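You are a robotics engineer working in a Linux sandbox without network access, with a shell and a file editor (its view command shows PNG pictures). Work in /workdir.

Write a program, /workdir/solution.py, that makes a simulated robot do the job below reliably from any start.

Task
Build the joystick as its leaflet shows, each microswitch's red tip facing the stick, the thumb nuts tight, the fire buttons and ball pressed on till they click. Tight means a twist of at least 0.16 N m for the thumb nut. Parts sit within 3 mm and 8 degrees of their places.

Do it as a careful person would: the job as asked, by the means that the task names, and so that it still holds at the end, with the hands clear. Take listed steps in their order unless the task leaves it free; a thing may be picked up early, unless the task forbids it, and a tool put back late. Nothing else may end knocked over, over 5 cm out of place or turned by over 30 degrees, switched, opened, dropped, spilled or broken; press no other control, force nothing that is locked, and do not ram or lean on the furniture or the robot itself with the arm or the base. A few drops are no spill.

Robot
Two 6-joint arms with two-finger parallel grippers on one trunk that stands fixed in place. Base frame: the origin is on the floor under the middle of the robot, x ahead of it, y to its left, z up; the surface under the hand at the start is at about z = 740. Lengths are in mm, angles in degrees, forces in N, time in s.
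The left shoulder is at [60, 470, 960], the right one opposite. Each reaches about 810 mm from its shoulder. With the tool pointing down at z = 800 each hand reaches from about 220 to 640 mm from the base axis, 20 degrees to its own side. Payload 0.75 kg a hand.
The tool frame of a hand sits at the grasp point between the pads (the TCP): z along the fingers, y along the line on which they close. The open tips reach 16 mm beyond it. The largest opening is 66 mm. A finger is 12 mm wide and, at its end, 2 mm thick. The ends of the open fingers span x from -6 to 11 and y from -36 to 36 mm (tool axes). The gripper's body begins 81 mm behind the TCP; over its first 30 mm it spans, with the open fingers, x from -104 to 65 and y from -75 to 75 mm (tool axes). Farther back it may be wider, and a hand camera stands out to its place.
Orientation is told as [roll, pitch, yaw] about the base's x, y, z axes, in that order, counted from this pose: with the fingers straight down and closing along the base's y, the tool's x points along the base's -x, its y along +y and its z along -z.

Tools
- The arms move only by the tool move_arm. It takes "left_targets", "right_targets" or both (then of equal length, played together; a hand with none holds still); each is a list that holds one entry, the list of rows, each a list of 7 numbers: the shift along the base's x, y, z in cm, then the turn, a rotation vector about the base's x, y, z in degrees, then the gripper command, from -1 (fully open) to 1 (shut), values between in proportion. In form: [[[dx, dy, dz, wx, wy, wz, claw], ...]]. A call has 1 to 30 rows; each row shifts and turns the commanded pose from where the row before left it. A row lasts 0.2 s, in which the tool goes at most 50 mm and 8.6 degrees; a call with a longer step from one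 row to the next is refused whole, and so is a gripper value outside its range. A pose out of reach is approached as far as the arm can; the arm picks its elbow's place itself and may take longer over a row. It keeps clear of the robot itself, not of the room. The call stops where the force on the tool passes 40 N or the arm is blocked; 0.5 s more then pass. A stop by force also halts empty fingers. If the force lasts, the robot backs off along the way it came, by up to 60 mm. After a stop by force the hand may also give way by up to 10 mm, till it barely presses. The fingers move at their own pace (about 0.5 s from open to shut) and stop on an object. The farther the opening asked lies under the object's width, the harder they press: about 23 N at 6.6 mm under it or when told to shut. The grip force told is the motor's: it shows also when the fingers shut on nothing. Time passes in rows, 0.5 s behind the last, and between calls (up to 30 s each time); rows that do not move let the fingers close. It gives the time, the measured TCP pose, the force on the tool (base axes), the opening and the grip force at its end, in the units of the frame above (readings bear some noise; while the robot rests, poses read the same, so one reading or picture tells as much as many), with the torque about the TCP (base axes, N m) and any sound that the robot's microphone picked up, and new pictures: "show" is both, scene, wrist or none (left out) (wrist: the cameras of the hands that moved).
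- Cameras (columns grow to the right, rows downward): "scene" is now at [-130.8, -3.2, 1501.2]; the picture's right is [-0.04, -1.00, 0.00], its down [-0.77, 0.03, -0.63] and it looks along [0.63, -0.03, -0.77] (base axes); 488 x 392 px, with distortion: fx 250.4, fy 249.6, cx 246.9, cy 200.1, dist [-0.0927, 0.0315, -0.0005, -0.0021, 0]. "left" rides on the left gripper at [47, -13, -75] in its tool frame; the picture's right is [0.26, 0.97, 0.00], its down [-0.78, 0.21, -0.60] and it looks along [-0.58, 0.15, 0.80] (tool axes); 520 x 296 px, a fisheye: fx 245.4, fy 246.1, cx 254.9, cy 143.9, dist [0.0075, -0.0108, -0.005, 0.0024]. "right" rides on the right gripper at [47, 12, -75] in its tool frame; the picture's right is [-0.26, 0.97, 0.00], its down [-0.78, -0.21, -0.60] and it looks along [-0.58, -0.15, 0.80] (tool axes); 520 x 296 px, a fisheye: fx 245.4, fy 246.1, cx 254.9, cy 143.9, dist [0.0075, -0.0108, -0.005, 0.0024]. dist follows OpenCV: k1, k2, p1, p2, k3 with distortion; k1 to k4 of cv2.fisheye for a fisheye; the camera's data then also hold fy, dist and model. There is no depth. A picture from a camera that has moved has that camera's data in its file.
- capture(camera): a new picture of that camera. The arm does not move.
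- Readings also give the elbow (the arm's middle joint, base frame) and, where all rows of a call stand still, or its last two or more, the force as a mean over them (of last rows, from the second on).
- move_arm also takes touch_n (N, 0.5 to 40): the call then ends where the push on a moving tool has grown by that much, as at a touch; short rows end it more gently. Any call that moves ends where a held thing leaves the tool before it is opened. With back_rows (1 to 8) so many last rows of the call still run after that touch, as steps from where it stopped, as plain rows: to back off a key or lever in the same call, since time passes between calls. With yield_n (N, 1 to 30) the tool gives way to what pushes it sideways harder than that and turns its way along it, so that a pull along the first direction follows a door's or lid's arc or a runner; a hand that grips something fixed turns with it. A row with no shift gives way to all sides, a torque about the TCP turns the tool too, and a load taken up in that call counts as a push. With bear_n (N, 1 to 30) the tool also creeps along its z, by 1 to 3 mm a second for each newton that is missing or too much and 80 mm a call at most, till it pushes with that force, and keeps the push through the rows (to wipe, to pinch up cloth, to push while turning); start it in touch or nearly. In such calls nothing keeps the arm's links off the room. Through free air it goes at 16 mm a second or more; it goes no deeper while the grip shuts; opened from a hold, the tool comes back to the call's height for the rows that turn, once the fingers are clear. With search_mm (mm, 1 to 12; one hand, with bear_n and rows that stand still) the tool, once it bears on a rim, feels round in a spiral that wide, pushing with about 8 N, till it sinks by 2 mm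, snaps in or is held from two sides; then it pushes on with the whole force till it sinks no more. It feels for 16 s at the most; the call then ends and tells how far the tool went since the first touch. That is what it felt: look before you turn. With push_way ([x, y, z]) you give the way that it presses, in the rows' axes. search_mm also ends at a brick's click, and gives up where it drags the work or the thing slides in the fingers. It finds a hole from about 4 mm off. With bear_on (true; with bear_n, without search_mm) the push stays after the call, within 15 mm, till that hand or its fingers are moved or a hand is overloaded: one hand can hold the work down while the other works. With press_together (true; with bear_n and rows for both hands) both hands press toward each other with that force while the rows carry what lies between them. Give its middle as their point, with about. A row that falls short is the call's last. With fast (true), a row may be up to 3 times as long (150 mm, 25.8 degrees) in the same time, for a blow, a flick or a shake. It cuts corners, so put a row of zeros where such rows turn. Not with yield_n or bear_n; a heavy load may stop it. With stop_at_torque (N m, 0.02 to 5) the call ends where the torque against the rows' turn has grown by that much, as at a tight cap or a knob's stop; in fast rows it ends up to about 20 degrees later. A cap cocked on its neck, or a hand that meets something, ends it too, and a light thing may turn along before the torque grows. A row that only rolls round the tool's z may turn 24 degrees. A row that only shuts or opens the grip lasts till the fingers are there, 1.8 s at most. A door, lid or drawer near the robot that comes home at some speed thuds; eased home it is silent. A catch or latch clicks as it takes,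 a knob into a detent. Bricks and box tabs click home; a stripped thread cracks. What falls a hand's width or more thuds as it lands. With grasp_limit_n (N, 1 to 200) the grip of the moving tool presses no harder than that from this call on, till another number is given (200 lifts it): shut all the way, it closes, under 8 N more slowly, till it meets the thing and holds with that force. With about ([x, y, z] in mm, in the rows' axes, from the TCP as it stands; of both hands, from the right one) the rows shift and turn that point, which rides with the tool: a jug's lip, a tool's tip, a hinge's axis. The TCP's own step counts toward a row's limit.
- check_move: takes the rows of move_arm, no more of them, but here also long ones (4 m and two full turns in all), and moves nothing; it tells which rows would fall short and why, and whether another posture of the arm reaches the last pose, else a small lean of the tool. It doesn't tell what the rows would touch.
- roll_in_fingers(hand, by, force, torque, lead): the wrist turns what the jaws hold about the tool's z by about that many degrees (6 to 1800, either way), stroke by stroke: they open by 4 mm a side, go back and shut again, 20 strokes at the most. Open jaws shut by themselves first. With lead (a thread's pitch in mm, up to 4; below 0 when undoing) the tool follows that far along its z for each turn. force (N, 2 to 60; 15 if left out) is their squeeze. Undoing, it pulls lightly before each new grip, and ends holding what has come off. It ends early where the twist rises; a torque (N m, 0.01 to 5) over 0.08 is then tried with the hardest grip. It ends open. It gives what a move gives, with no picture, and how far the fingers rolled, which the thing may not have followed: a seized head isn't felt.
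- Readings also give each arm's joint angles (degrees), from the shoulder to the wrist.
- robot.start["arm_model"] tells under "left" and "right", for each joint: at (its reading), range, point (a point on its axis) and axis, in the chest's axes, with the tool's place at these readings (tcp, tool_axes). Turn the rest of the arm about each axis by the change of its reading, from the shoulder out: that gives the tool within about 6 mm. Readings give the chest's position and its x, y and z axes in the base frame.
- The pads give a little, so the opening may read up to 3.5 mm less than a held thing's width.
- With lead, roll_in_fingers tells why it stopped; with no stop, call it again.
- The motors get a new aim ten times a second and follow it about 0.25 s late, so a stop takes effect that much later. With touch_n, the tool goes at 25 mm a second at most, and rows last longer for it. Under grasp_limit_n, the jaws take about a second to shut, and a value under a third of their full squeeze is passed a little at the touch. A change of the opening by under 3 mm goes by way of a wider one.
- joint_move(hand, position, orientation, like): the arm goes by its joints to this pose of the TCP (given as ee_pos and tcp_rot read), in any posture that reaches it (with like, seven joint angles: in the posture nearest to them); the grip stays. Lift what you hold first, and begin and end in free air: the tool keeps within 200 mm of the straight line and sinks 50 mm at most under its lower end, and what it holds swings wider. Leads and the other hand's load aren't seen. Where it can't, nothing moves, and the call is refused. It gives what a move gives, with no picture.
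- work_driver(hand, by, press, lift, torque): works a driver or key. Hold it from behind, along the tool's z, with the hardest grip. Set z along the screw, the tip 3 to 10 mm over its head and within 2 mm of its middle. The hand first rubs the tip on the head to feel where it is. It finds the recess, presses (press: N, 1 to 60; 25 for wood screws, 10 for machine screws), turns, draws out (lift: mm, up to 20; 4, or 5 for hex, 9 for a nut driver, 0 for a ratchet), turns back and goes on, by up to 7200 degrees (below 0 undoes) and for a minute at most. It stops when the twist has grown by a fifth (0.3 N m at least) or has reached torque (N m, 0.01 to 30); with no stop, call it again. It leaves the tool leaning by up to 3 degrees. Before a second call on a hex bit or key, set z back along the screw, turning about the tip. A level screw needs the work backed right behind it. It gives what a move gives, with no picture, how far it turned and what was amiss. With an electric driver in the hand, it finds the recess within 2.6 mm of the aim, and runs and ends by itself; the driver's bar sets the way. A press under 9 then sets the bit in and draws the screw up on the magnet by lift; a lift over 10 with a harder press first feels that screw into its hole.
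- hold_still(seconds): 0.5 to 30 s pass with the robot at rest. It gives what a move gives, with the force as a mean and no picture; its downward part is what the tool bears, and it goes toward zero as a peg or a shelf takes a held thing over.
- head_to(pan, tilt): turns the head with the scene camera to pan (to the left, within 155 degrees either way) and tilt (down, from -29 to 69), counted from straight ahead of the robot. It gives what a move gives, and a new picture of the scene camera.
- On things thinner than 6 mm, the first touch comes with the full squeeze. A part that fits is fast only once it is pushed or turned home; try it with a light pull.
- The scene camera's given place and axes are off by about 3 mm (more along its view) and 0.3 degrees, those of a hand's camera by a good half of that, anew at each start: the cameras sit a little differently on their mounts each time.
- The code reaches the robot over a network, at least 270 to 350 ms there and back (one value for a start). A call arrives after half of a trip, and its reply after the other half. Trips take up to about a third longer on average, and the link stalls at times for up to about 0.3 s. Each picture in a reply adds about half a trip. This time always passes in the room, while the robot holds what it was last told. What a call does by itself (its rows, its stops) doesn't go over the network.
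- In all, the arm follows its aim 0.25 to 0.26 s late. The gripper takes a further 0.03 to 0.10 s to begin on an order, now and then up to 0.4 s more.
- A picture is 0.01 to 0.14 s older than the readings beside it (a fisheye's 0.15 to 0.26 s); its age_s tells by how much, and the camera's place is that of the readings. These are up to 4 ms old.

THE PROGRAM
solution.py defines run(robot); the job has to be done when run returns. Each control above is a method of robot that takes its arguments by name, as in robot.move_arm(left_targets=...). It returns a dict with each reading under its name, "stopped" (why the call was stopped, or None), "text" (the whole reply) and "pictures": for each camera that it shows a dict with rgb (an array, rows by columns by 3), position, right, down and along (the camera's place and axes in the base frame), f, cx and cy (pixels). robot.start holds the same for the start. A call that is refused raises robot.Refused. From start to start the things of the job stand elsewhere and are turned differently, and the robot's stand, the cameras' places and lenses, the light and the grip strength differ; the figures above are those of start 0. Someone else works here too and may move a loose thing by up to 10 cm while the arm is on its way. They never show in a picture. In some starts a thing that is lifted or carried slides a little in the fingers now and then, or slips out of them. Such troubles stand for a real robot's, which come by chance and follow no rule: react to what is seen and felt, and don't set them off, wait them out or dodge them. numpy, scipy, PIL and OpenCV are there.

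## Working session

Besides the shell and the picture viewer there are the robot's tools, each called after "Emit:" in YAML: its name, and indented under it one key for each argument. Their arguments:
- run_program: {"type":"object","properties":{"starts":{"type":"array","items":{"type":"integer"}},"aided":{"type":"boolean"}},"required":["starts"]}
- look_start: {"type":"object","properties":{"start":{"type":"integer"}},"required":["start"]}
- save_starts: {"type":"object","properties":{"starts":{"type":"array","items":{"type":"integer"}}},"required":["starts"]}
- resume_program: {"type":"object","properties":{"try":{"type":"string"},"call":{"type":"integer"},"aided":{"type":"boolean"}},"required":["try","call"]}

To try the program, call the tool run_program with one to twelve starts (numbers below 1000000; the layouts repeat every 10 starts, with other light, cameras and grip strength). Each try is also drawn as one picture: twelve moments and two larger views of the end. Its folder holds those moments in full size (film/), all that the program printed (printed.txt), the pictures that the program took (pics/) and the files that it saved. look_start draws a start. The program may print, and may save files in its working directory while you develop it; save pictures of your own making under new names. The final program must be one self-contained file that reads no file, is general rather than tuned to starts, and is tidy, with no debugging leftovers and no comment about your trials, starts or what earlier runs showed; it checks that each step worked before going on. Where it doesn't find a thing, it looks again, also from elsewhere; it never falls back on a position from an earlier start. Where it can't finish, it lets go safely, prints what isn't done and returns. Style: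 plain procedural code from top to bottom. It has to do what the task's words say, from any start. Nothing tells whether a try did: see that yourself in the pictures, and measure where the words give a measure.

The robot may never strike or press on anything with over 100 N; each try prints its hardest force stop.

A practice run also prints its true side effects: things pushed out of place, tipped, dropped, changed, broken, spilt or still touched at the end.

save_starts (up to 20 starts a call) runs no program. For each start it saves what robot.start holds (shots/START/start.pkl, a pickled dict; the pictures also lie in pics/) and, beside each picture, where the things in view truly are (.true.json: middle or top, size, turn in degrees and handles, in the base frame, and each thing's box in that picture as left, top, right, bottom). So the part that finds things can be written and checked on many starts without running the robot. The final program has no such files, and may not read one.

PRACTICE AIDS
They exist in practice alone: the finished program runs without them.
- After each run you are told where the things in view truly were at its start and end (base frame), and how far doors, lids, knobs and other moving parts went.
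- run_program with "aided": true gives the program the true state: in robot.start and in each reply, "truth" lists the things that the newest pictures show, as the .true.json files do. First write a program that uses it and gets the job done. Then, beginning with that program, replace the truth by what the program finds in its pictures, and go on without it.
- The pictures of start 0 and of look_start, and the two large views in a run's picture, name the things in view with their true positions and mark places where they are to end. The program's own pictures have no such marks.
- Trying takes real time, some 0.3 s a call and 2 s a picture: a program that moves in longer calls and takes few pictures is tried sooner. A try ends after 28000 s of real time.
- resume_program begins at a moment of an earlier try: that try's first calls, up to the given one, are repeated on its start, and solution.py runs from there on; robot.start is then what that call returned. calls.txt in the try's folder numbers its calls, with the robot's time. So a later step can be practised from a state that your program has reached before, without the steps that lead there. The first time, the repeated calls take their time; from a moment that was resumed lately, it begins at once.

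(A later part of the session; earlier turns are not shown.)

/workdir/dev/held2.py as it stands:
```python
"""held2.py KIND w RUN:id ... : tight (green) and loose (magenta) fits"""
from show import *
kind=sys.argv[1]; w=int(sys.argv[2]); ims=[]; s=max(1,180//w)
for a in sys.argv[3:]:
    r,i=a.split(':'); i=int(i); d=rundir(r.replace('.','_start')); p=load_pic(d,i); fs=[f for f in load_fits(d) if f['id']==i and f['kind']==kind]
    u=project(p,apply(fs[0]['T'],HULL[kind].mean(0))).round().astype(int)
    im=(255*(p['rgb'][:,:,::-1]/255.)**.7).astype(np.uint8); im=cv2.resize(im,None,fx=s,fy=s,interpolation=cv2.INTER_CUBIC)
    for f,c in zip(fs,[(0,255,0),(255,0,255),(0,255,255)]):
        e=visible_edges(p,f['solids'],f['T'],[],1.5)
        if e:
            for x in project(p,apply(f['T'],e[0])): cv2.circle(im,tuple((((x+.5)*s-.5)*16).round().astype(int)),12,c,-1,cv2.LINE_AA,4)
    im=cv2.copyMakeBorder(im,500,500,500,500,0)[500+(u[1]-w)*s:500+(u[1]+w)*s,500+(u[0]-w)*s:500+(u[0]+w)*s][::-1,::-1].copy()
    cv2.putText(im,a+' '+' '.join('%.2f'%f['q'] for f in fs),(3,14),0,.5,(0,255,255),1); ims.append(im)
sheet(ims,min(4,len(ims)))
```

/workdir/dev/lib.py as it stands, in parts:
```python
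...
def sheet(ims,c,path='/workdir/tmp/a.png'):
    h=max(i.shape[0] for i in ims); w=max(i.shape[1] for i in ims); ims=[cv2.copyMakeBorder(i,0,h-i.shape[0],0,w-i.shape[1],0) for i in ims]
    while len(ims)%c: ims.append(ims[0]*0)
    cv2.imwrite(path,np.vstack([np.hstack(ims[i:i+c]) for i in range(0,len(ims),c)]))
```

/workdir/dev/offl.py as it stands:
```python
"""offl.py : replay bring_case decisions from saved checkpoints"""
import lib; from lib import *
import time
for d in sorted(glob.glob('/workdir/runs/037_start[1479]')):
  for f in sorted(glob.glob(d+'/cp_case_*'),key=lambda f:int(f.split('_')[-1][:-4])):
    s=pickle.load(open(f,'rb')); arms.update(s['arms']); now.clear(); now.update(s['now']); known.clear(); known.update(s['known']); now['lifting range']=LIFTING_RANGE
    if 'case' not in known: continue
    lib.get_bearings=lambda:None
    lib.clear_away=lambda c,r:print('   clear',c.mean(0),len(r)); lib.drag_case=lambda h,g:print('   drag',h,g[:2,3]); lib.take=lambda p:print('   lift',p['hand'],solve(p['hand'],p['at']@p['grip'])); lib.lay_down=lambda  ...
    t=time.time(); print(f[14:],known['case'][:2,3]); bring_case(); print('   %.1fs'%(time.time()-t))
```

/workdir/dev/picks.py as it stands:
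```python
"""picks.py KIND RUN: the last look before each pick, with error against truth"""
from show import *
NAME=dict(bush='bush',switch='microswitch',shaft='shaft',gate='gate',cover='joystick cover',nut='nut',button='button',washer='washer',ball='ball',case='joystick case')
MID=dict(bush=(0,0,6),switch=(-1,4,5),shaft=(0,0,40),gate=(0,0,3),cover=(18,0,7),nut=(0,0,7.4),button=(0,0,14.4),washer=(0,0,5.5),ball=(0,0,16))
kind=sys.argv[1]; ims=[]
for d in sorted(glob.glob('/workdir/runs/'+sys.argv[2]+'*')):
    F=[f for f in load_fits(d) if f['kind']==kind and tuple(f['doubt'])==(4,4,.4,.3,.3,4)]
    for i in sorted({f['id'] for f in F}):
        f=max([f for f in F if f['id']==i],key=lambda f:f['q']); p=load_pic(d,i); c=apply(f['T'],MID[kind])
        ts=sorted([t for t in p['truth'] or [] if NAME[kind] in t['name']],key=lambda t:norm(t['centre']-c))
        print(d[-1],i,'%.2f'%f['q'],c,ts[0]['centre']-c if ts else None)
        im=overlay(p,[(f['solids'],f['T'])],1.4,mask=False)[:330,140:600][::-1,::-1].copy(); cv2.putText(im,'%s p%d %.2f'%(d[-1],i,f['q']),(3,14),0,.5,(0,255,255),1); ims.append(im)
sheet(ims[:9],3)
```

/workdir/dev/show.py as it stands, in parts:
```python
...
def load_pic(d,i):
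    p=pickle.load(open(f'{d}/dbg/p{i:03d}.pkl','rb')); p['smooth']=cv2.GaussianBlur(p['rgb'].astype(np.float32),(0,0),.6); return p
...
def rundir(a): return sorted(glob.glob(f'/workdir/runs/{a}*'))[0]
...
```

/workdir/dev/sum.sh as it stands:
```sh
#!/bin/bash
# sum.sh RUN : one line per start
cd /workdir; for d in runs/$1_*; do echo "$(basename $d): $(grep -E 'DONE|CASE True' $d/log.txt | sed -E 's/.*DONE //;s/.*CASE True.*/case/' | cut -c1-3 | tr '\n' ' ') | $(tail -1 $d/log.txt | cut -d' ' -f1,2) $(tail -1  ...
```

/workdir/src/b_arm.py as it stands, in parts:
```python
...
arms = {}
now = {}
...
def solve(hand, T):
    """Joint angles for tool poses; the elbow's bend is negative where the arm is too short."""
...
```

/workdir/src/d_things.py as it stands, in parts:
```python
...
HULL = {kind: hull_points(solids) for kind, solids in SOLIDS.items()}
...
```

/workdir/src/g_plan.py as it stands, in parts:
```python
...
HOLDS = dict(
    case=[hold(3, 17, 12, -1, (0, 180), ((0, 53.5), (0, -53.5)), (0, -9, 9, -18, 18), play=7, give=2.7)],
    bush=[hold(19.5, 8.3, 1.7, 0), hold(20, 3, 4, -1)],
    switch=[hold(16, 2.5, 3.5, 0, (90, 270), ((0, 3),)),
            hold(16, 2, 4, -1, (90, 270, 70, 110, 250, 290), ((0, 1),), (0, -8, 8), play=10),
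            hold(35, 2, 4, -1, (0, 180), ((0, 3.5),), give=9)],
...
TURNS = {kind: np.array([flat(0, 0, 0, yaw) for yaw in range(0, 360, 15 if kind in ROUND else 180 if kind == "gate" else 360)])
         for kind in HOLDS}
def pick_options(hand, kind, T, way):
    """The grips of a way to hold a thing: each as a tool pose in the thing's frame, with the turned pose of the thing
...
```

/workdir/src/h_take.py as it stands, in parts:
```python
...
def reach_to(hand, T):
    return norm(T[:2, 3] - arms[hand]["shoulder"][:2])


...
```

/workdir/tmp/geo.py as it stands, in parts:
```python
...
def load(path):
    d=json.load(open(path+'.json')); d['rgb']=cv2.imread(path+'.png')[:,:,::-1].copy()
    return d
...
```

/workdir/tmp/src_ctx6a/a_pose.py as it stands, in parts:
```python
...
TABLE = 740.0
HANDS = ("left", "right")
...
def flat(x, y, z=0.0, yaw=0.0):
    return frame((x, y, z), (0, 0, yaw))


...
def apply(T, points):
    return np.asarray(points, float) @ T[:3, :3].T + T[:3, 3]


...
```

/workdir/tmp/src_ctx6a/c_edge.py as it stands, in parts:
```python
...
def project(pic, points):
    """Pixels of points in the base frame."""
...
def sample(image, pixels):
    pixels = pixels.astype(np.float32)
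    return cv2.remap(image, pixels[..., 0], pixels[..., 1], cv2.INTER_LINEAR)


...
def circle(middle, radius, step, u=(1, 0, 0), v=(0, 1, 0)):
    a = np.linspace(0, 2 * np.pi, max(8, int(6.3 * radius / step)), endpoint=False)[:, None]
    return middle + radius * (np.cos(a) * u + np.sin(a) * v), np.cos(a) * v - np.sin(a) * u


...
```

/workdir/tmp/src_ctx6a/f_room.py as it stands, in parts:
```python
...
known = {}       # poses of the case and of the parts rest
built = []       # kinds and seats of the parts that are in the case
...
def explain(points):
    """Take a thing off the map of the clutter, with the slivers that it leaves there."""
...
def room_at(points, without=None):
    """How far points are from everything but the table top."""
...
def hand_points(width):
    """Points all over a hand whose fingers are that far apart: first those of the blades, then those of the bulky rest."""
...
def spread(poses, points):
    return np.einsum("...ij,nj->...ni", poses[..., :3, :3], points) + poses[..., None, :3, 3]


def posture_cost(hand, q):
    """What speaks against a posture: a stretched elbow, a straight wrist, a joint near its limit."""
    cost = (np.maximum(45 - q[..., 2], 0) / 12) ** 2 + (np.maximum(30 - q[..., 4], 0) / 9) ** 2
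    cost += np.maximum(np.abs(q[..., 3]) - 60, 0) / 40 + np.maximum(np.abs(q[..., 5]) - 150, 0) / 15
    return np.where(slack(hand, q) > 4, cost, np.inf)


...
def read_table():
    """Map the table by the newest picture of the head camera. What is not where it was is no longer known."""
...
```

Emit:
run_program:
  starts: [10,11,12,13,14,15,16,17,18,19,24,27]
  aided: true

```text
start 10: the program ran to its end; ended at 957 s after 337 calls; force stops 0; side effects: none; picture: runs/038_start10/film.png
truly, at the start (base frame, mm): joystick case middle [365.0, 152.0, 765.0], turned -120.0 degrees; centring bush middle [506.0, 42.0, 746.0], turned 173.0 degrees; microswitch middle [373.0, -44.0, 745.0], turned 110.0 degrees; microswitch middle [449.0, 321.0, 745.0], turned -61.0 degrees; microswitch middle [587.0, 475.0, 745.0], turned -64.0 degrees; microswitch middle [633.0, 53.0, 745.0], turned -82.0 degrees; stick shaft middle [671.0, 302.0, 788.0], turned -79.0 degrees; gate plate middle [632.0, 294.0, 761.0], turned -79.0 degrees; joystick cover middle [618.0, -105.0, 747.0], turned -92.0 degrees; dust washer middle [436.0, -190.0, 745.0], turned -69.0 degrees; thumb nut middle [536.0, 89.0, 747.0], turned 77.0 degrees; fire button middle [675.0, 188.0, 754.0], turned -32.0 degrees; thumb nut middle [451.0, -60.0, 747.0], turned 41.0 degrees; fire button middle [583.0, 193.0, 754.0], turned 83.0 degrees; ball top middle [351.0, -150.0, 756.0], turned 14.0 degrees; parts rest middle [649.0, 298.0, 749.0], turned -79.0 degrees
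truly, at the end (base frame, mm): joystick case middle [263.0, -29.0, 765.0], turned -99.0 degrees; centring bush middle [266.0, -11.0, 754.0], turned 62.0 degrees; microswitch middle [272.0, -31.0, 765.0], turned -99.0 degrees; microswitch middle [287.0, -5.0, 765.0], turned -9.0 degrees; microswitch middle [259.0, 10.0, 765.0], turned 81.0 degrees; microswitch middle [633.0, 53.0, 745.0], turned -82.0 degrees; stick shaft middle [671.0, 302.0, 788.0], turned -79.0 degrees; gate plate middle [632.0, 294.0, 761.0], turned -79.0 degrees; joystick cover middle [618.0, -105.0, 747.0], turned -92.0 degrees; dust washer middle [436.0, -190.0, 745.0], turned -69.0 degrees; thumb nut middle [536.0, 89.0, 747.0], turned 77.0 degrees; fire button middle [675.0, 188.0, 754.0], turned -32.0 degrees; thumb nut middle [451.0, -60.0, 747.0], turned 41.0 degrees; fire button middle [583.0, 193.0, 754.0], turned 83.0 degrees; ball top middle [351.0, -150.0, 756.0], turned 14.0 degrees; four keycap middle [481.0, -480.0, 746.0], turned -85.0 degrees
Trying again, as there is no way to move the switch.
Trying again, as there is no way to move the switch.
Trying again, as there is no way to move the switch.
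Trying again, as there is no way to move the switch.
Stopped, as there is no way to move the switch. Not done: switch, shaft, gate, cover, nut, button, washer, ball.

start 11: the program ran to its end; ended at 854 s after 340 calls; force stops 0; side effects: none; picture: runs/038_start11/film.png
truly, at the start (base frame, mm): joystick case middle [567.0, -64.0, 765.0], turned -91.0 degrees; centring bush middle [639.0, 96.0, 746.0], turned 145.0 degrees; microswitch middle [463.0, 126.0, 745.0], turned 128.0 degrees; microswitch middle [377.0, 292.0, 745.0], turned 54.0 degrees; microswitch middle [593.0, 326.0, 745.0], turned -151.0 degrees; microswitch middle [492.0, 202.0, 745.0], turned -105.0 degrees; stick shaft middle [683.0, 220.0, 788.0], turned -91.0 degrees; gate plate middle [643.0, 220.0, 761.0], turned -91.0 degrees; joystick cover middle [626.0, -324.0, 747.0], turned 83.0 degrees; dust washer middle [378.0, -209.0, 745.0], turned -57.0 degrees; thumb nut middle [444.0, -160.0, 747.0], turned 15.0 degrees; fire button middle [389.0, 77.0, 754.0], turned 179.0 degrees; thumb nut middle [461.0, -253.0, 747.0], turned -122.0 degrees; fire button middle [461.0, -44.0, 754.0], turned 121.0 degrees; ball top middle [298.0, -218.0, 756.0], turned 115.0 degrees; eight keycap middle [480.0, -468.0, 746.0], turned -105.0 degrees
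truly, at the end (base frame, mm): joystick case middle [280.0, -30.0, 765.0], turned -87.0 degrees; microswitch middle [268.0, 7.0, 765.0], turned 92.0 degrees; microswitch middle [299.0, -1.0, 765.0], turned 3.0 degrees; microswitch middle [260.0, -23.0, 765.0], turned -178.0 degrees; microswitch middle [291.0, -31.0, 765.0], turned -88.0 degrees; stick shaft middle [639.0, 198.0, 768.0], turned 81.0 degrees; gate plate middle [642.0, 221.0, 761.0], turned -91.0 degrees; joystick cover middle [626.0, -324.0, 747.0], turned 83.0 degrees; dust washer middle [378.0, -209.0, 745.0], turned -57.0 degrees; thumb nut middle [307.0, -298.0, 747.0], turned -80.0 degrees; fire button middle [389.0, 77.0, 754.0], turned 179.0 degrees; thumb nut middle [367.0, -283.0, 747.0], turned -2.0 degrees; fire button middle [412.0, 5.0, 754.0], turned 126.0 degrees; ball top middle [298.0, -218.0, 756.0], turned 115.0 degrees; eight keycap middle [480.0, -468.0, 746.0], turned -105.0 degrees; plus keycap middle [483.0, -522.0, 746.0], turned -68.0 degrees
Trying again, as the shaft has slid in the fingers.
Trying again, as the shaft has slid in the fingers.
Trying again, as the shaft has slid in the fingers.
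Trying again, as the shaft has slid in the fingers.
Stopped, as the shaft has slid in the fingers. Not done: shaft, gate, cover, nut, button, washer, ball.

start 12: the program ran to its end; ended at 180 s after 73 calls; force stops 0; side effects: none; picture: runs/038_start12/film.png
truly, at the start (base frame, mm): joystick case middle [560.0, 76.0, 765.0], turned 23.0 degrees; centring bush middle [422.0, 283.0, 746.0], turned 36.0 degrees; microswitch middle [461.0, 333.0, 745.0], turned -172.0 degrees; microswitch middle [387.0, 92.0, 745.0], turned -117.0 degrees; microswitch middle [352.0, 242.0, 745.0], turned 157.0 degrees; microswitch middle [406.0, 156.0, 745.0], turned -99.0 degrees; stick shaft middle [648.0, 253.0, 788.0], turned -83.0 degrees; gate plate middle [609.0, 248.0, 761.0], turned -83.0 degrees; joystick cover middle [627.0, -195.0, 747.0], turned -87.0 degrees; dust washer middle [392.0, -240.0, 745.0], turned -163.0 degrees; thumb nut middle [519.0, -49.0, 747.0], turned -155.0 degrees; fire button middle [478.0, -317.0, 754.0], turned 27.0 degrees; thumb nut middle [475.0, -145.0, 747.0], turned -168.0 degrees; fire button middle [475.0, -257.0, 754.0], turned 26.0 degrees; ball top middle [356.0, -8.0, 756.0], turned 53.0 degrees; eight keycap middle [481.0, -418.0, 746.0], turned -105.0 degrees
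truly, at the end (base frame, mm): joystick case middle [560.0, 76.0, 765.0], turned 23.0 degrees; centring bush middle [422.0, 283.0, 746.0], turned 36.0 degrees; microswitch middle [461.0, 333.0, 745.0], turned -172.0 degrees; microswitch middle [290.0, 194.0, 745.0], turned 0.0 degrees; microswitch middle [352.0, 242.0, 745.0], turned 157.0 degrees; microswitch middle [406.0, 156.0, 745.0], turned -99.0 degrees; stick shaft middle [648.0, 253.0, 788.0], turned -83.0 degrees; gate plate middle [609.0, 248.0, 761.0], turned -83.0 degrees; joystick cover middle [627.0, -195.0, 747.0], turned -87.0 degrees; dust washer middle [392.0, -240.0, 745.0], turned -163.0 degrees; thumb nut middle [519.0, -49.0, 747.0], turned -155.0 degrees; fire button middle [478.0, -317.0, 754.0], turned 27.0 degrees; thumb nut middle [475.0, -145.0, 747.0], turned -168.0 degrees; fire button middle [475.0, -257.0, 754.0], turned 26.0 degrees; ball top middle [405.0, -109.0, 756.0], turned -127.0 degrees; plus keycap middle [483.0, -472.0, 746.0], turned -68.0 degrees
Trying again, as there is no way to move the case.
Trying again, as there is no way to move the case.
Trying again, as there is no way to move the case.
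Trying again, as there is no way to move the case.
Stopped, as there is no way to move the case. Not done: bush, switch, shaft, gate, cover, nut, button, washer, ball.

start 13: the program ran to its end; ended at 2025 s after 808 calls; force stops 0; side effects: none; picture: runs/038_start13/film.png
truly, at the start (base frame, mm): joystick case middle [364.0, -24.0, 765.0], turned 123.0 degrees; centring bush middle [587.0, 78.0, 746.0], turned 170.0 degrees; microswitch middle [702.0, 300.0, 745.0], turned 24.0 degrees; microswitch middle [377.0, 155.0, 745.0], turned 82.0 degrees; microswitch middle [401.0, 231.0, 745.0], turned -179.0 degrees; microswitch middle [475.0, 304.0, 745.0], turned 56.0 degrees; stick shaft middle [536.0, 191.0, 788.0], turned -65.0 degrees; gate plate middle [500.0, 174.0, 761.0], turned -65.0 degrees; joystick cover middle [653.0, -160.0, 747.0], turned -88.0 degrees; dust washer middle [519.0, 36.0, 745.0], turned 33.0 degrees; thumb nut middle [578.0, -335.0, 747.0], turned 5.0 degrees; fire button middle [447.0, -415.0, 754.0], turned -102.0 degrees; thumb nut middle [666.0, -326.0, 747.0], turned 146.0 degrees; fire button middle [516.0, -48.0, 754.0], turned 130.0 degrees; ball top middle [362.0, -205.0, 756.0], turned -72.0 degrees; parts rest middle [516.0, 181.0, 749.0], turned -65.0 degrees
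truly, at the end (base frame, mm): joystick case middle [271.0, -56.0, 765.0], turned -98.0 degrees; stick shaft middle [275.0, -38.0, 788.0], turned 112.0 degrees; joystick cover middle [272.0, -55.0, 787.0], turned -98.0 degrees; dust washer middle [275.0, -38.0, 799.0], turned 85.0 degrees; thumb nut middle [260.0, -134.0, 791.0], turned -8.0 degrees; fire button middle [292.0, -103.0, 781.0], turned 123.0 degrees; thumb nut middle [283.0, 23.0, 791.0], turned 173.0 degrees; fire button middle [239.0, -95.0, 781.0], turned -75.0 degrees; ball top middle [274.0, -38.0, 832.0], turned 97.0 degrees; eight keycap middle [480.0, -468.0, 746.0], turned -105.0 degrees; plus keycap middle [483.0, -522.0, 746.0], turned -68.0 degrees; five keycap middle [483.0, -577.0, 746.0], turned -65.0 degrees; four keycap middle [481.0, -630.0, 746.0], turned -85.0 degrees; one keycap middle [534.0, -519.0, 746.0], turned -96.0 degrees; seven keycap middle [535.0, -468.0, 746.0], turned -114.0 degrees; three keycap middle [534.0, -577.0, 746.0], turned -112.0 degrees
Trying again, as the switch is not where it was.
Trying again, as the nut has slipped out of the fingers.
The joystick is built.

start 14: the program ran to its end; ended at 2067 s after 811 calls; force stops 1, the hardest at 40 N; side effects: none; picture: runs/038_start14/film.png
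truly, at the start (base frame, mm): joystick case middle [549.0, -72.0, 765.0], turned -112.0 degrees; centring bush middle [334.0, 83.0, 746.0], turned -176.0 degrees; microswitch middle [427.0, 150.0, 745.0], turned 68.0 degrees; microswitch middle [403.0, 2.0, 745.0], turned 9.0 degrees; microswitch middle [507.0, 259.0, 745.0], turned 102.0 degrees; stick shaft middle [572.0, 149.0, 788.0], turned -69.0 degrees; gate plate middle [535.0, 135.0, 761.0], turned -69.0 degrees; joystick cover middle [607.0, -359.0, 747.0], turned 79.0 degrees; dust washer middle [677.0, -187.0, 745.0], turned -141.0 degrees; thumb nut middle [408.0, -408.0, 747.0], turned 142.0 degrees; fire button middle [493.0, -294.0, 754.0], turned 4.0 degrees; thumb nut middle [431.0, 67.0, 747.0], turned 138.0 degrees; fire button middle [519.0, -214.0, 754.0], turned 140.0 degrees; ball top middle [416.0, -87.0, 756.0], turned -75.0 degrees
truly, at the end (base frame, mm): joystick case middle [291.0, -59.0, 765.0], turned -117.0 degrees; stick shaft middle [300.0, -43.0, 788.0], turned -175.0 degrees; gate plate middle [300.0, -42.0, 774.0], turned -117.0 degrees; joystick cover middle [292.0, -59.0, 787.0], turned -117.0 degrees; dust washer middle [300.0, -43.0, 799.0], turned 6.0 degrees; thumb nut middle [256.0, -129.0, 791.0], turned 140.0 degrees; fire button middle [296.0, -111.0, 781.0], turned -132.0 degrees; thumb nut middle [327.0, 12.0, 791.0], turned -93.0 degrees; fire button middle [248.0, -86.0, 781.0], turned 52.0 degrees; ball top middle [300.0, -43.0, 832.0], turned 88.0 degrees; eight keycap middle [480.0, -518.0, 746.0], turned -105.0 degrees; plus keycap middle [483.0, -572.0, 746.0], turned -68.0 degrees; five keycap middle [483.0, -627.0, 746.0], turned -65.0 degrees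; seven keycap middle [535.0, -518.0, 746.0], turned -114.0 degrees; one keycap middle [534.0, -569.0, 746.0], turned -96.0 degrees; three keycap middle [534.0, -627.0, 746.0], turned -112.0 degrees
The joystick is built.

start 15: the program ran to its end; ended at 1836 s after 758 calls; force stops 0; side effects: none; picture: runs/038_start15/film.png
truly, at the start (base frame, mm): joystick case middle [475.0, 161.0, 765.0], turned 92.0 degrees; centring bush middle [356.0, 251.0, 746.0], turned -17.0 degrees; microswitch middle [441.0, 431.0, 745.0], turned -75.0 degrees; microswitch middle [361.0, 62.0, 745.0], turned 153.0 degrees; microswitch middle [457.0, 309.0, 745.0], turned 46.0 degrees; microswitch middle [615.0, 162.0, 745.0], turned -38.0 degrees; stick shaft middle [651.0, 290.0, 788.0], turned -108.0 degrees; gate plate middle [613.0, 302.0, 761.0], turned -108.0 degrees; joystick cover middle [599.0, -120.0, 747.0], turned -86.0 degrees; dust washer middle [337.0, -181.0, 745.0], turned 148.0 degrees; thumb nut middle [478.0, -10.0, 747.0], turned 134.0 degrees; fire button middle [578.0, 84.0, 754.0], turned 176.0 degrees; thumb nut middle [390.0, -12.0, 747.0], turned -96.0 degrees; fire button middle [585.0, 24.0, 754.0], turned -156.0 degrees; ball top middle [319.0, -51.0, 756.0], turned -117.0 degrees
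truly, at the end (base frame, mm): joystick case middle [261.0, -41.0, 765.0], turned -68.0 degrees; joystick cover middle [260.0, -41.0, 787.0], turned -68.0 degrees; dust washer middle [255.0, -25.0, 799.0], turned 81.0 degrees; thumb nut middle [290.0, -114.0, 791.0], turned 83.0 degrees; fire button middle [302.0, -72.0, 781.0], turned 63.0 degrees; thumb nut middle [232.0, 33.0, 791.0], turned 23.0 degrees; fire button middle [252.0, -92.0, 781.0], turned 11.0 degrees; ball top middle [254.0, -25.0, 832.0], turned 9.0 degrees; five keycap middle [483.0, -477.0, 746.0], turned -65.0 degrees; four keycap middle [481.0, -530.0, 746.0], turned -85.0 degrees; plus keycap middle [483.0, -422.0, 746.0], turned -68.0 degrees; three keycap middle [534.0, -477.0, 746.0], turned -112.0 degrees; equals keycap middle [539.0, -527.0, 746.0], turned -77.0 degrees; one keycap middle [534.0, -419.0, 746.0], turned -96.0 degrees; seven keycap middle [535.0, -368.0, 746.0], turned -114.0 degrees; keypad case middle [522.0, -660.0, 749.0], turned -90.0 degrees
The joystick is built.

start 16: the program ran to its end; ended at 1469 s after 535 calls; force stops 0; side effects: none; picture: runs/038_start16/film.png
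truly, at the start (base frame, mm): joystick case middle [608.0, -92.0, 765.0], turned 28.0 degrees; centring bush middle [438.0, -89.0, 746.0], turned 87.0 degrees; microswitch middle [561.0, 100.0, 745.0], turned -73.0 degrees; microswitch middle [428.0, 270.0, 745.0], turned -77.0 degrees; microswitch middle [512.0, 156.0, 745.0], turned -124.0 degrees; microswitch middle [367.0, -30.0, 745.0], turned 55.0 degrees; stick shaft middle [667.0, 123.0, 788.0], turned -93.0 degrees; gate plate middle [627.0, 125.0, 761.0], turned -93.0 degrees; joystick cover middle [620.0, -360.0, 747.0], turned 106.0 degrees; dust washer middle [406.0, -277.0, 745.0], turned -160.0 degrees; thumb nut middle [499.0, -315.0, 747.0], turned -80.0 degrees; fire button middle [404.0, -147.0, 754.0], turned 120.0 degrees; thumb nut middle [314.0, -347.0, 747.0], turned -160.0 degrees; fire button middle [495.0, -446.0, 754.0], turned 13.0 degrees; ball top middle [454.0, 34.0, 756.0], turned 158.0 degrees; eight keycap middle [480.0, -518.0, 746.0], turned -105.0 degrees
truly, at the end (base frame, mm): joystick case middle [259.0, -27.0, 765.0], turned -101.0 degrees; centring bush middle [262.0, -9.0, 754.0], turned -169.0 degrees; microswitch middle [256.0, 11.0, 765.0], turned 79.0 degrees; microswitch middle [241.0, -15.0, 765.0], turned 169.0 degrees; microswitch middle [283.0, -4.0, 765.0], turned -11.0 degrees; microswitch middle [269.0, -31.0, 765.0], turned -103.0 degrees; stick shaft middle [301.0, 36.0, 769.0], turned 91.0 degrees; gate plate middle [263.0, -10.0, 774.0], turned -101.0 degrees; joystick cover middle [258.0, -26.0, 792.0], turned -101.0 degrees; dust washer middle [402.0, -281.0, 745.0], turned -161.0 degrees; thumb nut middle [499.0, -315.0, 747.0], turned -80.0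 degrees; fire button middle [404.0, -147.0, 754.0], turned 120.0 degrees; thumb nut middle [314.0, -347.0, 747.0], turned -160.0 degrees; fire button middle [495.0, -446.0, 754.0], turned 13.0 degrees; ball top middle [454.0, 34.0, 756.0], turned 158.0 degrees; eight keycap middle [480.0, -518.0, 746.0], turned -105.0 degrees
Trying again, as the case has slipped out of the fingers.
Trying again, as the gate does not go in.
Trying again, as the case is not where it was.
Trying again, as the case is not where it was.
Trying again, as the case is not where it was.
Trying again, as the case is not where it was.
Stopped, as the case is not where it was. Not done: cover, nut, button, washer, ball.

start 17: the program ran to its end; ended at 1912 s after 847 calls; force stops 0; side effects: none; picture: runs/038_start17/film.png
truly, at the start (base frame, mm): joystick case middle [577.0, 145.0, 765.0], turned 173.0 degrees; centring bush middle [339.0, 157.0, 746.0], turned -175.0 degrees; microswitch middle [487.0, 415.0, 745.0], turned -98.0 degrees; microswitch middle [474.0, 262.0, 745.0], turned 101.0 degrees; microswitch middle [415.0, 303.0, 745.0], turned 86.0 degrees; microswitch middle [340.0, 358.0, 745.0], turned -131.0 degrees; stick shaft middle [657.0, 336.0, 788.0], turned -93.0 degrees; gate plate middle [617.0, 337.0, 761.0], turned -93.0 degrees; joystick cover middle [622.0, -100.0, 747.0], turned -88.0 degrees; dust washer middle [466.0, -83.0, 745.0], turned 61.0 degrees; thumb nut middle [567.0, 26.0, 747.0], turned -58.0 degrees; fire button middle [354.0, -220.0, 754.0], turned 50.0 degrees; thumb nut middle [495.0, -237.0, 747.0], turned 53.0 degrees; fire button middle [512.0, 41.0, 754.0], turned 50.0 degrees; ball top middle [415.0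, -146.0, 756.0], turned -162.0 degrees; parts rest middle [635.0, 337.0, 749.0], turned -93.0 degrees
truly, at the end (base frame, mm): joystick case middle [286.0, -86.0, 765.0], turned -110.0 degrees; microswitch middle [295.0, -90.0, 765.0], turned -109.0 degrees; joystick cover middle [287.0, -85.0, 787.0], turned -110.0 degrees; dust washer middle [466.0, -83.0, 745.0], turned 61.0 degrees; thumb nut middle [567.0, 26.0, 747.0], turned -58.0 degrees; fire button middle [354.0, -220.0, 754.0], turned 50.0 degrees; thumb nut middle [260.0, -160.0, 791.0], turned -59.0 degrees; fire button middle [512.0, 41.0, 754.0], turned 50.0 degrees; ball top middle [415.0, -146.0, 756.0], turned -162.0 degrees; four keycap middle [481.0, -480.0, 746.0], turned -85.0 degrees; five keycap middle [483.0, -427.0, 746.0], turned -65.0 degrees; plus keycap middle [483.0, -372.0, 746.0], turned -68.0 degrees; equals keycap middle [539.0, -477.0, 746.0], turned -77.0 degrees; three keycap middle [534.0, -427.0, 746.0], turned -112.0 degrees; eight keycap middle [480.0, -318.0, 746.0], turned -105.0 degrees; keypad case middle [522.0, -610.0, 749.0], turned -90.0 degrees
Trying again, as the nut does not get tight.
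Trying again, as there is no way to move the nut.
Trying again, as there is no way to move the nut.
Trying again, as there is no way to move the nut.
Stopped, as there is no way to move the nut. Not done: nut, button, washer, ball.

start 18: the program ran to its end; ended at 2030 s after 809 calls; force stops 0; side effects: none; picture: runs/038_start18/film.png
truly, at the start (base frame, mm): joystick case middle [430.0, 142.0, 765.0], turned 15.0 degrees; centring bush middle [591.0, 205.0, 746.0], turned 50.0 degrees; microswitch middle [646.0, 222.0, 745.0], turned 170.0 degrees; microswitch middle [487.0, 357.0, 745.0], turned -160.0 degrees; microswitch middle [406.0, 322.0, 745.0], turned -109.0 degrees; microswitch middle [418.0, 514.0, 745.0], turned -97.0 degrees; stick shaft middle [640.0, 347.0, 788.0], turned -56.0 degrees; gate plate middle [607.0, 324.0, 761.0], turned -56.0 degrees; joystick cover middle [594.0, -184.0, 747.0], turned -92.0 degrees; dust washer middle [449.0, -224.0, 745.0], turned -133.0 degrees; thumb nut middle [538.0, -27.0, 747.0], turned -54.0 degrees; fire button middle [403.0, -129.0, 754.0], turned 141.0 degrees; thumb nut middle [582.0, 107.0, 747.0], turned -131.0 degrees; fire button middle [375.0, 26.0, 754.0], turned 135.0 degrees; ball top middle [469.0, -141.0, 756.0], turned -98.0 degrees; parts rest middle [622.0, 334.0, 749.0], turned -56.0 degrees
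truly, at the end (base frame, mm): joystick case middle [267.0, -57.0, 765.0], turned -97.0 degrees; stick shaft middle [270.0, -39.0, 788.0], turned 170.0 degrees; joystick cover middle [267.0, -57.0, 787.0], turned -97.0 degrees; dust washer middle [270.0, -39.0, 799.0], turned 103.0 degrees; thumb nut middle [277.0, 21.0, 791.0], turned 153.0 degrees; fire button middle [289.0, -104.0, 781.0], turned -48.0 degrees; thumb nut middle [256.0, -136.0, 791.0], turned 125.0 degrees; fire button middle [235.0, -97.0, 781.0], turned -69.0 degrees; ball top middle [270.0, -39.0, 832.0], turned 73.0 degrees; four keycap middle [481.0, -479.0, 746.0], turned -85.0 degrees; five keycap middle [483.0, -426.0, 746.0], turned -65.0 degrees; plus keycap middle [483.0, -372.0, 746.0], turned -68.0 degrees; equals keycap middle [539.0, -477.0, 746.0], turned -77.0 degrees; eight keycap middle [481.0, -318.0, 746.0], turned -105.0 degrees; three keycap middle [535.0, -426.0, 746.0], turned -112.0 degrees; keypad case middle [522.0, -610.0, 749.0], turned -90.0 degrees
Trying again, as the nut is not where it was.
The joystick is built.

start 19: the program ran to its end; ended at 2121 s after 875 calls; force stops 0; side effects: none; picture: runs/038_start19/film.png
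truly, at the start (base frame, mm): joystick case middle [582.0, 62.0, 765.0], turned 179.0 degrees; centring bush middle [490.0, -101.0, 746.0], turned 121.0 degrees; microswitch middle [579.0, 400.0, 745.0], turned 115.0 degrees; microswitch middle [410.0, 271.0, 745.0], turned 172.0 degrees; microswitch middle [439.0, 380.0, 745.0], turned -98.0 degrees; microswitch middle [360.0, 101.0, 745.0], turned 71.0 degrees; stick shaft middle [583.0, 220.0, 788.0], turned -80.0 degrees; gate plate middle [544.0, 213.0, 761.0], turned -80.0 degrees; joystick cover middle [604.0, -254.0, 747.0], turned -95.0 degrees; dust washer middle [497.0, -284.0, 745.0], turned 177.0 degrees; thumb nut middle [297.0, -46.0, 747.0], turned -29.0 degrees; fire button middle [474.0, -171.0, 754.0], turned 67.0 degrees; thumb nut middle [391.0, -287.0, 747.0], turned 106.0 degrees; fire button middle [655.0, -53.0, 754.0], turned 93.0 degrees; ball top middle [432.0, -47.0, 756.0], turned 38.0 degrees; parts rest middle [562.0, 216.0, 749.0], turned -80.0 degrees
truly, at the end (base frame, mm): joystick case middle [274.0, -91.0, 765.0], turned -103.0 degrees; microswitch middle [299.0, -68.0, 765.0], turned -13.0 degrees; microswitch middle [257.0, -79.0, 765.0], turned 167.0 degrees; microswitch middle [284.0, -94.0, 765.0], turned -102.0 degrees; microswitch middle [273.0, -52.0, 765.0], turned 78.0 degrees; stick shaft middle [278.0, -74.0, 788.0], turned 138.0 degrees; gate plate middle [278.0, -73.0, 774.0], turned 77.0 degrees; joystick cover middle [275.0, -92.0, 787.0], turned -103.0 degrees; dust washer middle [278.0, -74.0, 799.0], turned 165.0 degrees; thumb nut middle [257.0, -168.0, 791.0], turned 108.0 degrees; fire button middle [239.0, -129.0, 781.0], turned -125.0 degrees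; thumb nut middle [292.0, -14.0, 791.0], turned 6.0 degrees; fire button middle [291.0, -141.0, 781.0], turned 174.0 degrees; ball top middle [278.0, -74.0, 832.0], turned 10.0 degrees; plus keycap middle [483.0, -472.0, 746.0], turned -68.0 degrees; five keycap middle [483.0, -527.0, 746.0], turned -65.0 degrees
The joystick is built.

start 24: the program ran to its end; ended at 2245 s after 907 calls; force stops 2, the hardest at 40 N; side effects: none; picture: runs/038_start24/film.png
truly, at the start (base frame, mm): joystick case middle [549.0, -72.0, 765.0], turned -112.0 degrees; centring bush middle [334.0, 83.0, 746.0], turned -176.0 degrees; microswitch middle [427.0, 150.0, 745.0], turned 68.0 degrees; microswitch middle [403.0, 2.0, 745.0], turned 9.0 degrees; microswitch middle [507.0, 259.0, 745.0], turned 102.0 degrees; microswitch middle [641.0, 162.0, 745.0], turned 9.0 degrees; stick shaft middle [572.0, 149.0, 788.0], turned -69.0 degrees; gate plate middle [535.0, 135.0, 761.0], turned -69.0 degrees; joystick cover middle [607.0, -359.0, 747.0], turned 79.0 degrees; dust washer middle [677.0, -187.0, 745.0], turned -141.0 degrees; thumb nut middle [408.0, -408.0, 747.0], turned 142.0 degrees; fire button middle [493.0, -294.0, 754.0], turned 4.0 degrees; thumb nut middle [431.0, 67.0, 747.0], turned 138.0 degrees; fire button middle [519.0, -214.0, 754.0], turned 140.0 degrees; ball top middle [416.0, -87.0, 756.0], turned -75.0 degrees; parts rest middle [552.0, 141.0, 749.0], turned -69.0 degrees
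truly, at the end (base frame, mm): joystick case middle [268.0, -66.0, 765.0], turned -118.0 degrees; stick shaft middle [277.0, -49.0, 788.0], turned -178.0 degrees; gate plate middle [276.0, -50.0, 774.0], turned -118.0 degrees; joystick cover middle [268.0, -67.0, 787.0], turned -118.0 degrees; dust washer middle [277.0, -49.0, 799.0], turned -73.0 degrees; thumb nut middle [231.0, -136.0, 791.0], turned -49.0 degrees; fire button middle [224.0, -93.0, 781.0], turned 172.0 degrees; thumb nut middle [305.0, 4.0, 791.0], turned 41.0 degrees; fire button middle [271.0, -118.0, 781.0], turned 138.0 degrees; ball top middle [277.0, -49.0, 832.0], turned -103.0 degrees; eight keycap middle [480.0, -518.0, 746.0], turned -105.0 degrees; plus keycap middle [483.0, -572.0, 746.0], turned -68.0 degrees; five keycap middle [483.0, -627.0, 746.0], turned -65.0 degrees; seven keycap middle [535.0, -518.0, 746.0], turned -114.0 degrees; one keycap middle [534.0, -569.0, 746.0], turned -96.0 degrees; three keycap middle [534.0, -627.0, 746.0], turned -112.0 degrees
Trying again, as the right arm was stopped on its way.
Trying again, as the right arm was stopped on its way.
Trying again, as the case is not where it was.
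The joystick is built.

start 27: the program ran to its end; ended at 1500 s after 609 calls; force stops 0; side effects: none; picture: runs/038_start27/film.png
truly, at the start (base frame, mm): joystick case middle [577.0, 145.0, 765.0], turned 173.0 degrees; centring bush middle [339.0, 157.0, 746.0], turned -175.0 degrees; microswitch middle [487.0, 415.0, 745.0], turned -98.0 degrees; microswitch middle [474.0, 262.0, 745.0], turned 101.0 degrees; microswitch middle [415.0, 303.0, 745.0], turned 86.0 degrees; microswitch middle [340.0, 358.0, 745.0], turned -131.0 degrees; stick shaft middle [657.0, 336.0, 788.0], turned -93.0 degrees; gate plate middle [617.0, 337.0, 761.0], turned -93.0 degrees; joystick cover middle [622.0, -100.0, 747.0], turned -88.0 degrees; dust washer middle [466.0, -83.0, 745.0], turned 61.0 degrees; thumb nut middle [567.0, 26.0, 747.0], turned -58.0 degrees; fire button middle [354.0, -220.0, 754.0], turned 50.0 degrees; thumb nut middle [495.0, -237.0, 747.0], turned 53.0 degrees; fire button middle [512.0, 41.0, 754.0], turned 50.0 degrees; ball top middle [415.0, -146.0, 756.0], turned -162.0 degrees; eight keycap middle [480.0, -318.0, 746.0], turned -105.0 degrees
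truly, at the end (base frame, mm): joystick case middle [281.0, -36.0, 765.0], turned -100.0 degrees; stick shaft middle [284.0, -18.0, 788.0], turned 65.0 degrees; joystick cover middle [280.0, -35.0, 787.0], turned -100.0 degrees; dust washer middle [466.0, -83.0, 745.0], turned 61.0 degrees; thumb nut middle [567.0, 26.0, 747.0], turned -58.0 degrees; fire button middle [354.0, -220.0, 754.0], turned 50.0 degrees; thumb nut middle [267.0, -114.0, 791.0], turned -46.0 degrees; fire button middle [512.0, 41.0, 754.0], turned 50.0 degrees; ball top middle [415.0, -146.0, 756.0], turned -162.0 degrees; four keycap middle [481.0, -480.0, 746.0], turned -85.0 degrees; five keycap middle [483.0, -427.0, 746.0], turned -65.0 degrees; plus keycap middle [483.0, -372.0, 746.0], turned -68.0 degrees; equals keycap middle [539.0, -477.0, 746.0], turned -77.0 degrees; three keycap middle [534.0, -427.0, 746.0], turned -112.0 degrees; eight keycap middle [480.0, -318.0, 746.0], turned -105.0 degrees; keypad case middle [522.0, -610.0, 749.0], turned -90.0 degrees
Trying again, as the case did not come up.
Trying again, as the cover is not where it was.
Trying again, as there is no way to move the nut.
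Trying again, as there is no way to move the nut.
Trying again, as there is no way to move the nut.
Trying again, as there is no way to move the nut.
Stopped, as there is no way to move the nut. Not done: nut, button, washer, ball.
```

```bash
cd /workdir
dev/sum.sh 038 7 | sed -E 's/ < [a-z_]+ < [a-z_]+ < persist//' | cut -c1-140 | uniq -f2 | head -70
```

```text
038_start10: cas bus swi swi swi  | [337 956] Stopped, as there is no way to move the switch. Not done: switch, shaft, gate, cover, nut, but
     [119 335] WEDGED 12
     [169 457] TROUBLE there is no way to move the switch @ shift < fetch
038_start11: cas bus swi swi swi swi  | [340 854] Stopped, as the shaft has slid in the fingers. Not done: shaft, gate, cover, nut, button, 
     [176 460] WEDGED 6
     [308 756] TROUBLE the shaft has slid in the fingers @ see_held < look_down < put_in
038_start12:  | [73 173] Stopped, as there is no way to move the case. Not done: bush, switch, shaft, gate, cover, nut, butto
     [65 173] TROUBLE there is no way to move the case @ drag_case
038_start13: cas bus swi swi swi swi sha gat cov nut nut but but was bal  | [808 2025] The joystick is built.
     [105 302] WEDGED 6
     [206 553] TROUBLE the switch is not where it was @ take < fetch
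     [480 1243] TROUBLE the nut has slipped out of the fingers @ lose_thing < drive < drive < step_to < step_to < travel < lay_down < shift 
     [482 1248] LANDED [([275.0, -117.0, 791.0], -6.0, 0), ([663.0, -312.0, 747.0], -133.0, 0)]
038_start14: cas bus swi swi swi swi sha gat cov nut nut but but was bal  | [811 2067] The joystick is built.
     [142 399] WEDGED 6
038_start15: cas bus swi swi swi swi sha gat cov nut nut but but was bal  | [758 1836] The joystick is built.
038_start16: cas bus swi swi swi swi sha gat  | [535 1469] Stopped, as the case is not where it was. Not done: cover, nut, button, washer, b
     [62 175] TROUBLE the case has slipped out of the fingers @ lose_thing < drive < drive < step_to < step_to < travel < lay_down < bring_c
     [64 179] LANDED [([489.0, -223.0, 765.0], 24.0, 0)]
     [130 367] WEDGED 12
     [431 1161] TROUBLE the gate does not go in @ enter < put_in
     [502 1338] TROUBLE the case is not where it was @ lose_case < see_case < see_fitted < bring_home
038_start17: cas bus swi swi swi swi sha gat cov nut  | [847 1912] Stopped, as there is no way to move the nut. Not done: nut, button, washe
     [706 1577] TROUBLE the nut does not get tight @ screw_down < bring_home
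     [768 1714] TROUBLE there is no way to move the nut @ shift < fetch
038_start18: cas bus swi swi swi swi sha gat cov nut nut but but was bal  | [809 2029] The joystick is built.
     [111 318] WEDGED 6
     [507 1296] TROUBLE the nut is not where it was @ take < fetch
038_start19: cas bus swi swi swi swi sha gat cov nut nut but but was bal  | [875 2121] The joystick is built.
     [176 478] WEDGED 6
038_start24: cas bus swi swi swi swi sha gat cov nut nut but but was bal  | [907 2245] The joystick is built.
     [93 238] TROUBLE the right arm was stopped on its way @ travel < lay_down
     [782 1951] TROUBLE the case is not where it was @ lose_case < see_case < see_fitted < bring_home
038_start27: cas bus swi swi swi swi sha gat cov nut  | [609 1500] Stopped, as there is no way to move the nut. Not done: nut, button, washe
     [60 161] TROUBLE the case did not come up @ grip < take
     [140 364] WEDGED 6
     [304 737] TROUBLE the cover is not where it was @ take < shift < fetch
     [504 1234] TROUBLE there is no way to move the nut @ shift < fetch
```

```bash
cd /workdir; for s in 10 17 27 12; do grep -B8 -m1 "TROUBLE there is no way" runs/038_start$s/log.txt | grep -E "examine|DRAG|TROUBLE|CASE" | sed -E 's/ +/ /g' | cut -c1-170; ls runs/038_start$s/cp_* | sort -t_ -k5 -n | xargs -n1 basename | tr '\n' ' ' | cut -c1-300; echo; done; cat > dev/plan.py <<'P'
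"""plan.py RUN call kind x y yaw : why no plan"""
from show import *
import lib
def state(run,n):
    d=rundir(run); f=max([f for f in glob.glob(d+'/cp_*') if int(f.split('_')[-1][:-4])<=n],key=lambda f:int(f.split('_')[-1][:-4]))
    s=pickle.load(open(f,'rb')); arms.update(s['arms']); now.clear(); now.update(s['now']); known.clear(); known.update(s['known']); built[:]=s['built']
    for h in HANDS: arms[h]['held']=None
    ps=[]
    for g in sorted(glob.glob(d+'/dbg/p*.pkl')):
        p=pickle.load(open(g,'rb'))
        if p['n']>n: break
        if p['camera']=='scene': ps.append(p)
    p=load_pic(d,ps[-1]['id']); lib.develop=lambda c:p; read_table(); return p
def mapim(marks=()):
    v=now['view']; X,Y=np.indices(v['seen'].shape)*2.+v['corner'][:,None,None]
    im=sample(now['scene']['rgb'],project(now['scene'],np.stack([X,Y,0*X+746],-1)))[...,::-1].copy(); im=cv2.resize(im,None,fx=2,fy=2)
    cv2.drawContours(im,cv2.findContours(cv2.resize(now['clutter'].astype(np.uint8),None,fx=2,fy=2,interpolation=0),cv2.RETR_LIST,1)[0],-1,(0,255,0),1)
    for m in marks: cv2.circle(im,(int(m[1]-v['corner'][1]),int(m[0]-v['corner'][0])),3,(255,0,255),-1)
    return im[::-1,::-1][:,200:1000].copy()
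if __name__=='__main__':
    ims=[]
    for a in sys.argv[1:]:
        r,n,kind,x,y,yaw=a.split(','); state(r,int(n)); T=flat(float(x),float(y),TABLE,float(yaw)); explain(apply(T,HULL[kind])); ims.append(mapim([T[:2,3]]))
        for hand in HANDS:
            for way in HOLDS[kind]:
                g,t,c,l=pick_options(hand,kind,T,way); poses=(T@TURNS[kind])[:,None]@g; pc=posture_cost(hand,solve(hand,poses)); ok=np.isfinite(pc)
                b,k=(spread(poses[ok],pts) for pts in hand_points(way['opening'])); room=room_at(b,kind).min(-1,initial=99); br=np.minimum(room_at(k,kind),k[...,2]-TABLE).min(-1,initial=99)
                print(r,hand,'reach %.0f'%reach_to(hand,T),'cost %.1f'%c.min(),'postures',ok.sum(),'blade ok',(room>1).sum(),'bulk ok',(br>3).sum(),'both',((room>1)&(br>3)).sum(),'leans',sorted(set(np.broadcast_to(l,ok.shape)[ok].tolist())), 'best bulk %.1f'%br.max(initial=-99))
    sheet(ims,2)
P
```

```text
[166 445] examine right switch [ 603.3 -151.7 740. 0. 74.1] None [([633.0, 53.0, 745.0], -82.0, 0)]
[169 457] examine left switch [635.9 53.1 740. 0. 180. ] [633.1 48.6 740. 0. -82.2] [([633.0, 53.0, 745.0], -82.0, 0)]
[169 457] TROUBLE there is no way to move the switch @ shift < fetch < build_in < persist
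cp_case_46.pkl cp_ready_65.pkl cp_put_bush_94.pkl cp_home_bush_119.pkl cp_done_bush_133.pkl cp_put_switch_146.pkl cp_home_switch_160.pkl cp_done_switch_162.pkl cp_put_switch_185.pkl cp_home_switch_204.pkl cp_done_switch_206.pkl cp_put_switch_224.pkl cp_home_switch_235.pkl cp_done_switch_237.pkl 

[753 1672] examine right nut [ 490.3 -428.7 740. 0. 135. ] None [([260.0, -160.0, 791.0], -59.0, 0)]
[755 1676] examine right nut [ 599.6 -319.4 740. 0. 180. ] None [([567.0, 26.0, 747.0], -58.0, 0)]
[757 1680] examine right nut [ 489.8 -373.3 740. 0. 180. ] None [([260.0, -160.0, 791.0], -59.0, 0)]
[768 1714] examine left nut [568.2 25.9 740. 0. 26.6] [566.7 25.9 740. 0. 26.8] [([567.0, 26.0, 747.0], -58.0, 0)]
[768 1714] TROUBLE there is no way to move the nut @ shift < fetch < build_in < persist
cp_case_45.pkl cp_case_66.pkl cp_ready_85.pkl cp_put_bush_96.pkl cp_home_bush_109.pkl cp_done_bush_123.pkl cp_put_switch_136.pkl cp_home_switch_150.pkl cp_done_switch_152.pkl cp_put_switch_165.pkl cp_home_switch_174.pkl cp_done_switch_176.pkl cp_put_switch_190.pkl cp_home_switch_204.pkl cp_done_swit

[489 1193] examine right nut [ 480.8 -423.2 740. 0. 135. ] None [([267.0, -114.0, 791.0], -46.0, 0)]
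[491 1197] examine right nut [ 586.6 -315.4 740. 0. 180. ] None [([567.0, 26.0, 747.0], -58.0, 0)]
[493 1200] examine right nut [ 584.6 -420.2 740. 0. 180. ] None [([267.0, -114.0, 791.0], -46.0, 0)]
[504 1234] examine left nut [567.6 25.1 740. 0. 180. ] [ 567.2 25.3 740. 0. -179.8] [([567.0, 26.0, 747.0], -58.0, 0)]
[504 1234] TROUBLE there is no way to move the nut @ shift < fetch < build_in < persist
cp_case_44.pkl cp_case_76.pkl cp_case_95.pkl cp_ready_114.pkl cp_put_bush_126.pkl cp_home_bush_140.pkl cp_done_bush_142.pkl cp_put_switch_153.pkl cp_home_switch_165.pkl cp_done_switch_167.pkl cp_put_switch_181.pkl cp_home_switch_192.pkl cp_done_switch_194.pkl cp_put_switch_206.pkl cp_home_switch_216

[63 168] CASE False [562.4 82.9 740. 0. 23. ] [([560.0, 76.0, 765.0], 23.0, 0)]
[65 173] DRAG left [562.4 82.9 740. 0. 23. ] [406.4 82.9 740. 0. 23. ]
[65 173] TROUBLE there is no way to move the case @ drag_case < bring_case < get_ready < persist
cp_case_48.pkl cp_case_63.pkl 
```

```bash
cd /workdir/dev; python3 plan.py 038_start10,169,switch,633.1,48.6,-82.2 038_start17,768,nut,566.7,25.9,0 038_start27,504,nut,567.2,25.3,0 038_start12,65,case,562.4,82.9,23 | cut -c1-200
```

```text
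038_start10 left reach 711 cost inf postures 0 blade ok 0 bulk ok 0 both 0 leans [] best bulk -99.0
038_start10 left reach 711 cost inf postures 2 blade ok 2 bulk ok 0 both 0 leans [48, 56] best bulk 0.0
038_start10 left reach 711 cost inf postures 0 blade ok 0 bulk ok 0 both 0 leans [] best bulk -99.0
038_start10 right reach 773 cost inf postures 0 blade ok 0 bulk ok 0 both 0 leans [] best bulk -99.0
038_start10 right reach 773 cost inf postures 0 blade ok 0 bulk ok 0 both 0 leans [] best bulk -99.0
038_start10 right reach 773 cost inf postures 0 blade ok 0 bulk ok 0 both 0 leans [] best bulk -99.0
038_start17 left reach 674 cost inf postures 26 blade ok 0 bulk ok 18 both 0 leans [32, 40, 48, 56] best bulk 25.1
038_start17 left reach 674 cost inf postures 26 blade ok 0 bulk ok 18 both 0 leans [32, 40, 48, 56] best bulk 25.1
038_start17 right reach 709 cost inf postures 5 blade ok 0 bulk ok 2 both 0 leans [40, 48, 56] best bulk 7.0
038_start17 right reach 709 cost inf postures 5 blade ok 0 bulk ok 1 both 0 leans [48, 56] best bulk 7.0
038_start27 left reach 675 cost inf postures 26 blade ok 0 bulk ok 18 both 0 leans [32, 40, 48, 56] best bulk 25.1
038_start27 left reach 675 cost inf postures 26 blade ok 0 bulk ok 17 both 0 leans [32, 40, 48, 56] best bulk 25.1
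038_start27 right reach 709 cost inf postures 5 blade ok 0 bulk ok 2 both 0 leans [40, 48, 56] best bulk 7.0
038_start27 right reach 709 cost inf postures 5 blade ok 0 bulk ok 1 both 0 leans [48, 56] best bulk 7.0
038_start12 left reach 634 cost 0.4 postures 61 blade ok 61 bulk ok 61 both 61 leans [0, 8, 16, 24, 32, 40, 48, 56] best bulk 62.8
038_start12 right reach 747 cost inf postures 1 blade ok 1 bulk ok 0 both 0 leans [56] best bulk 0.0
```

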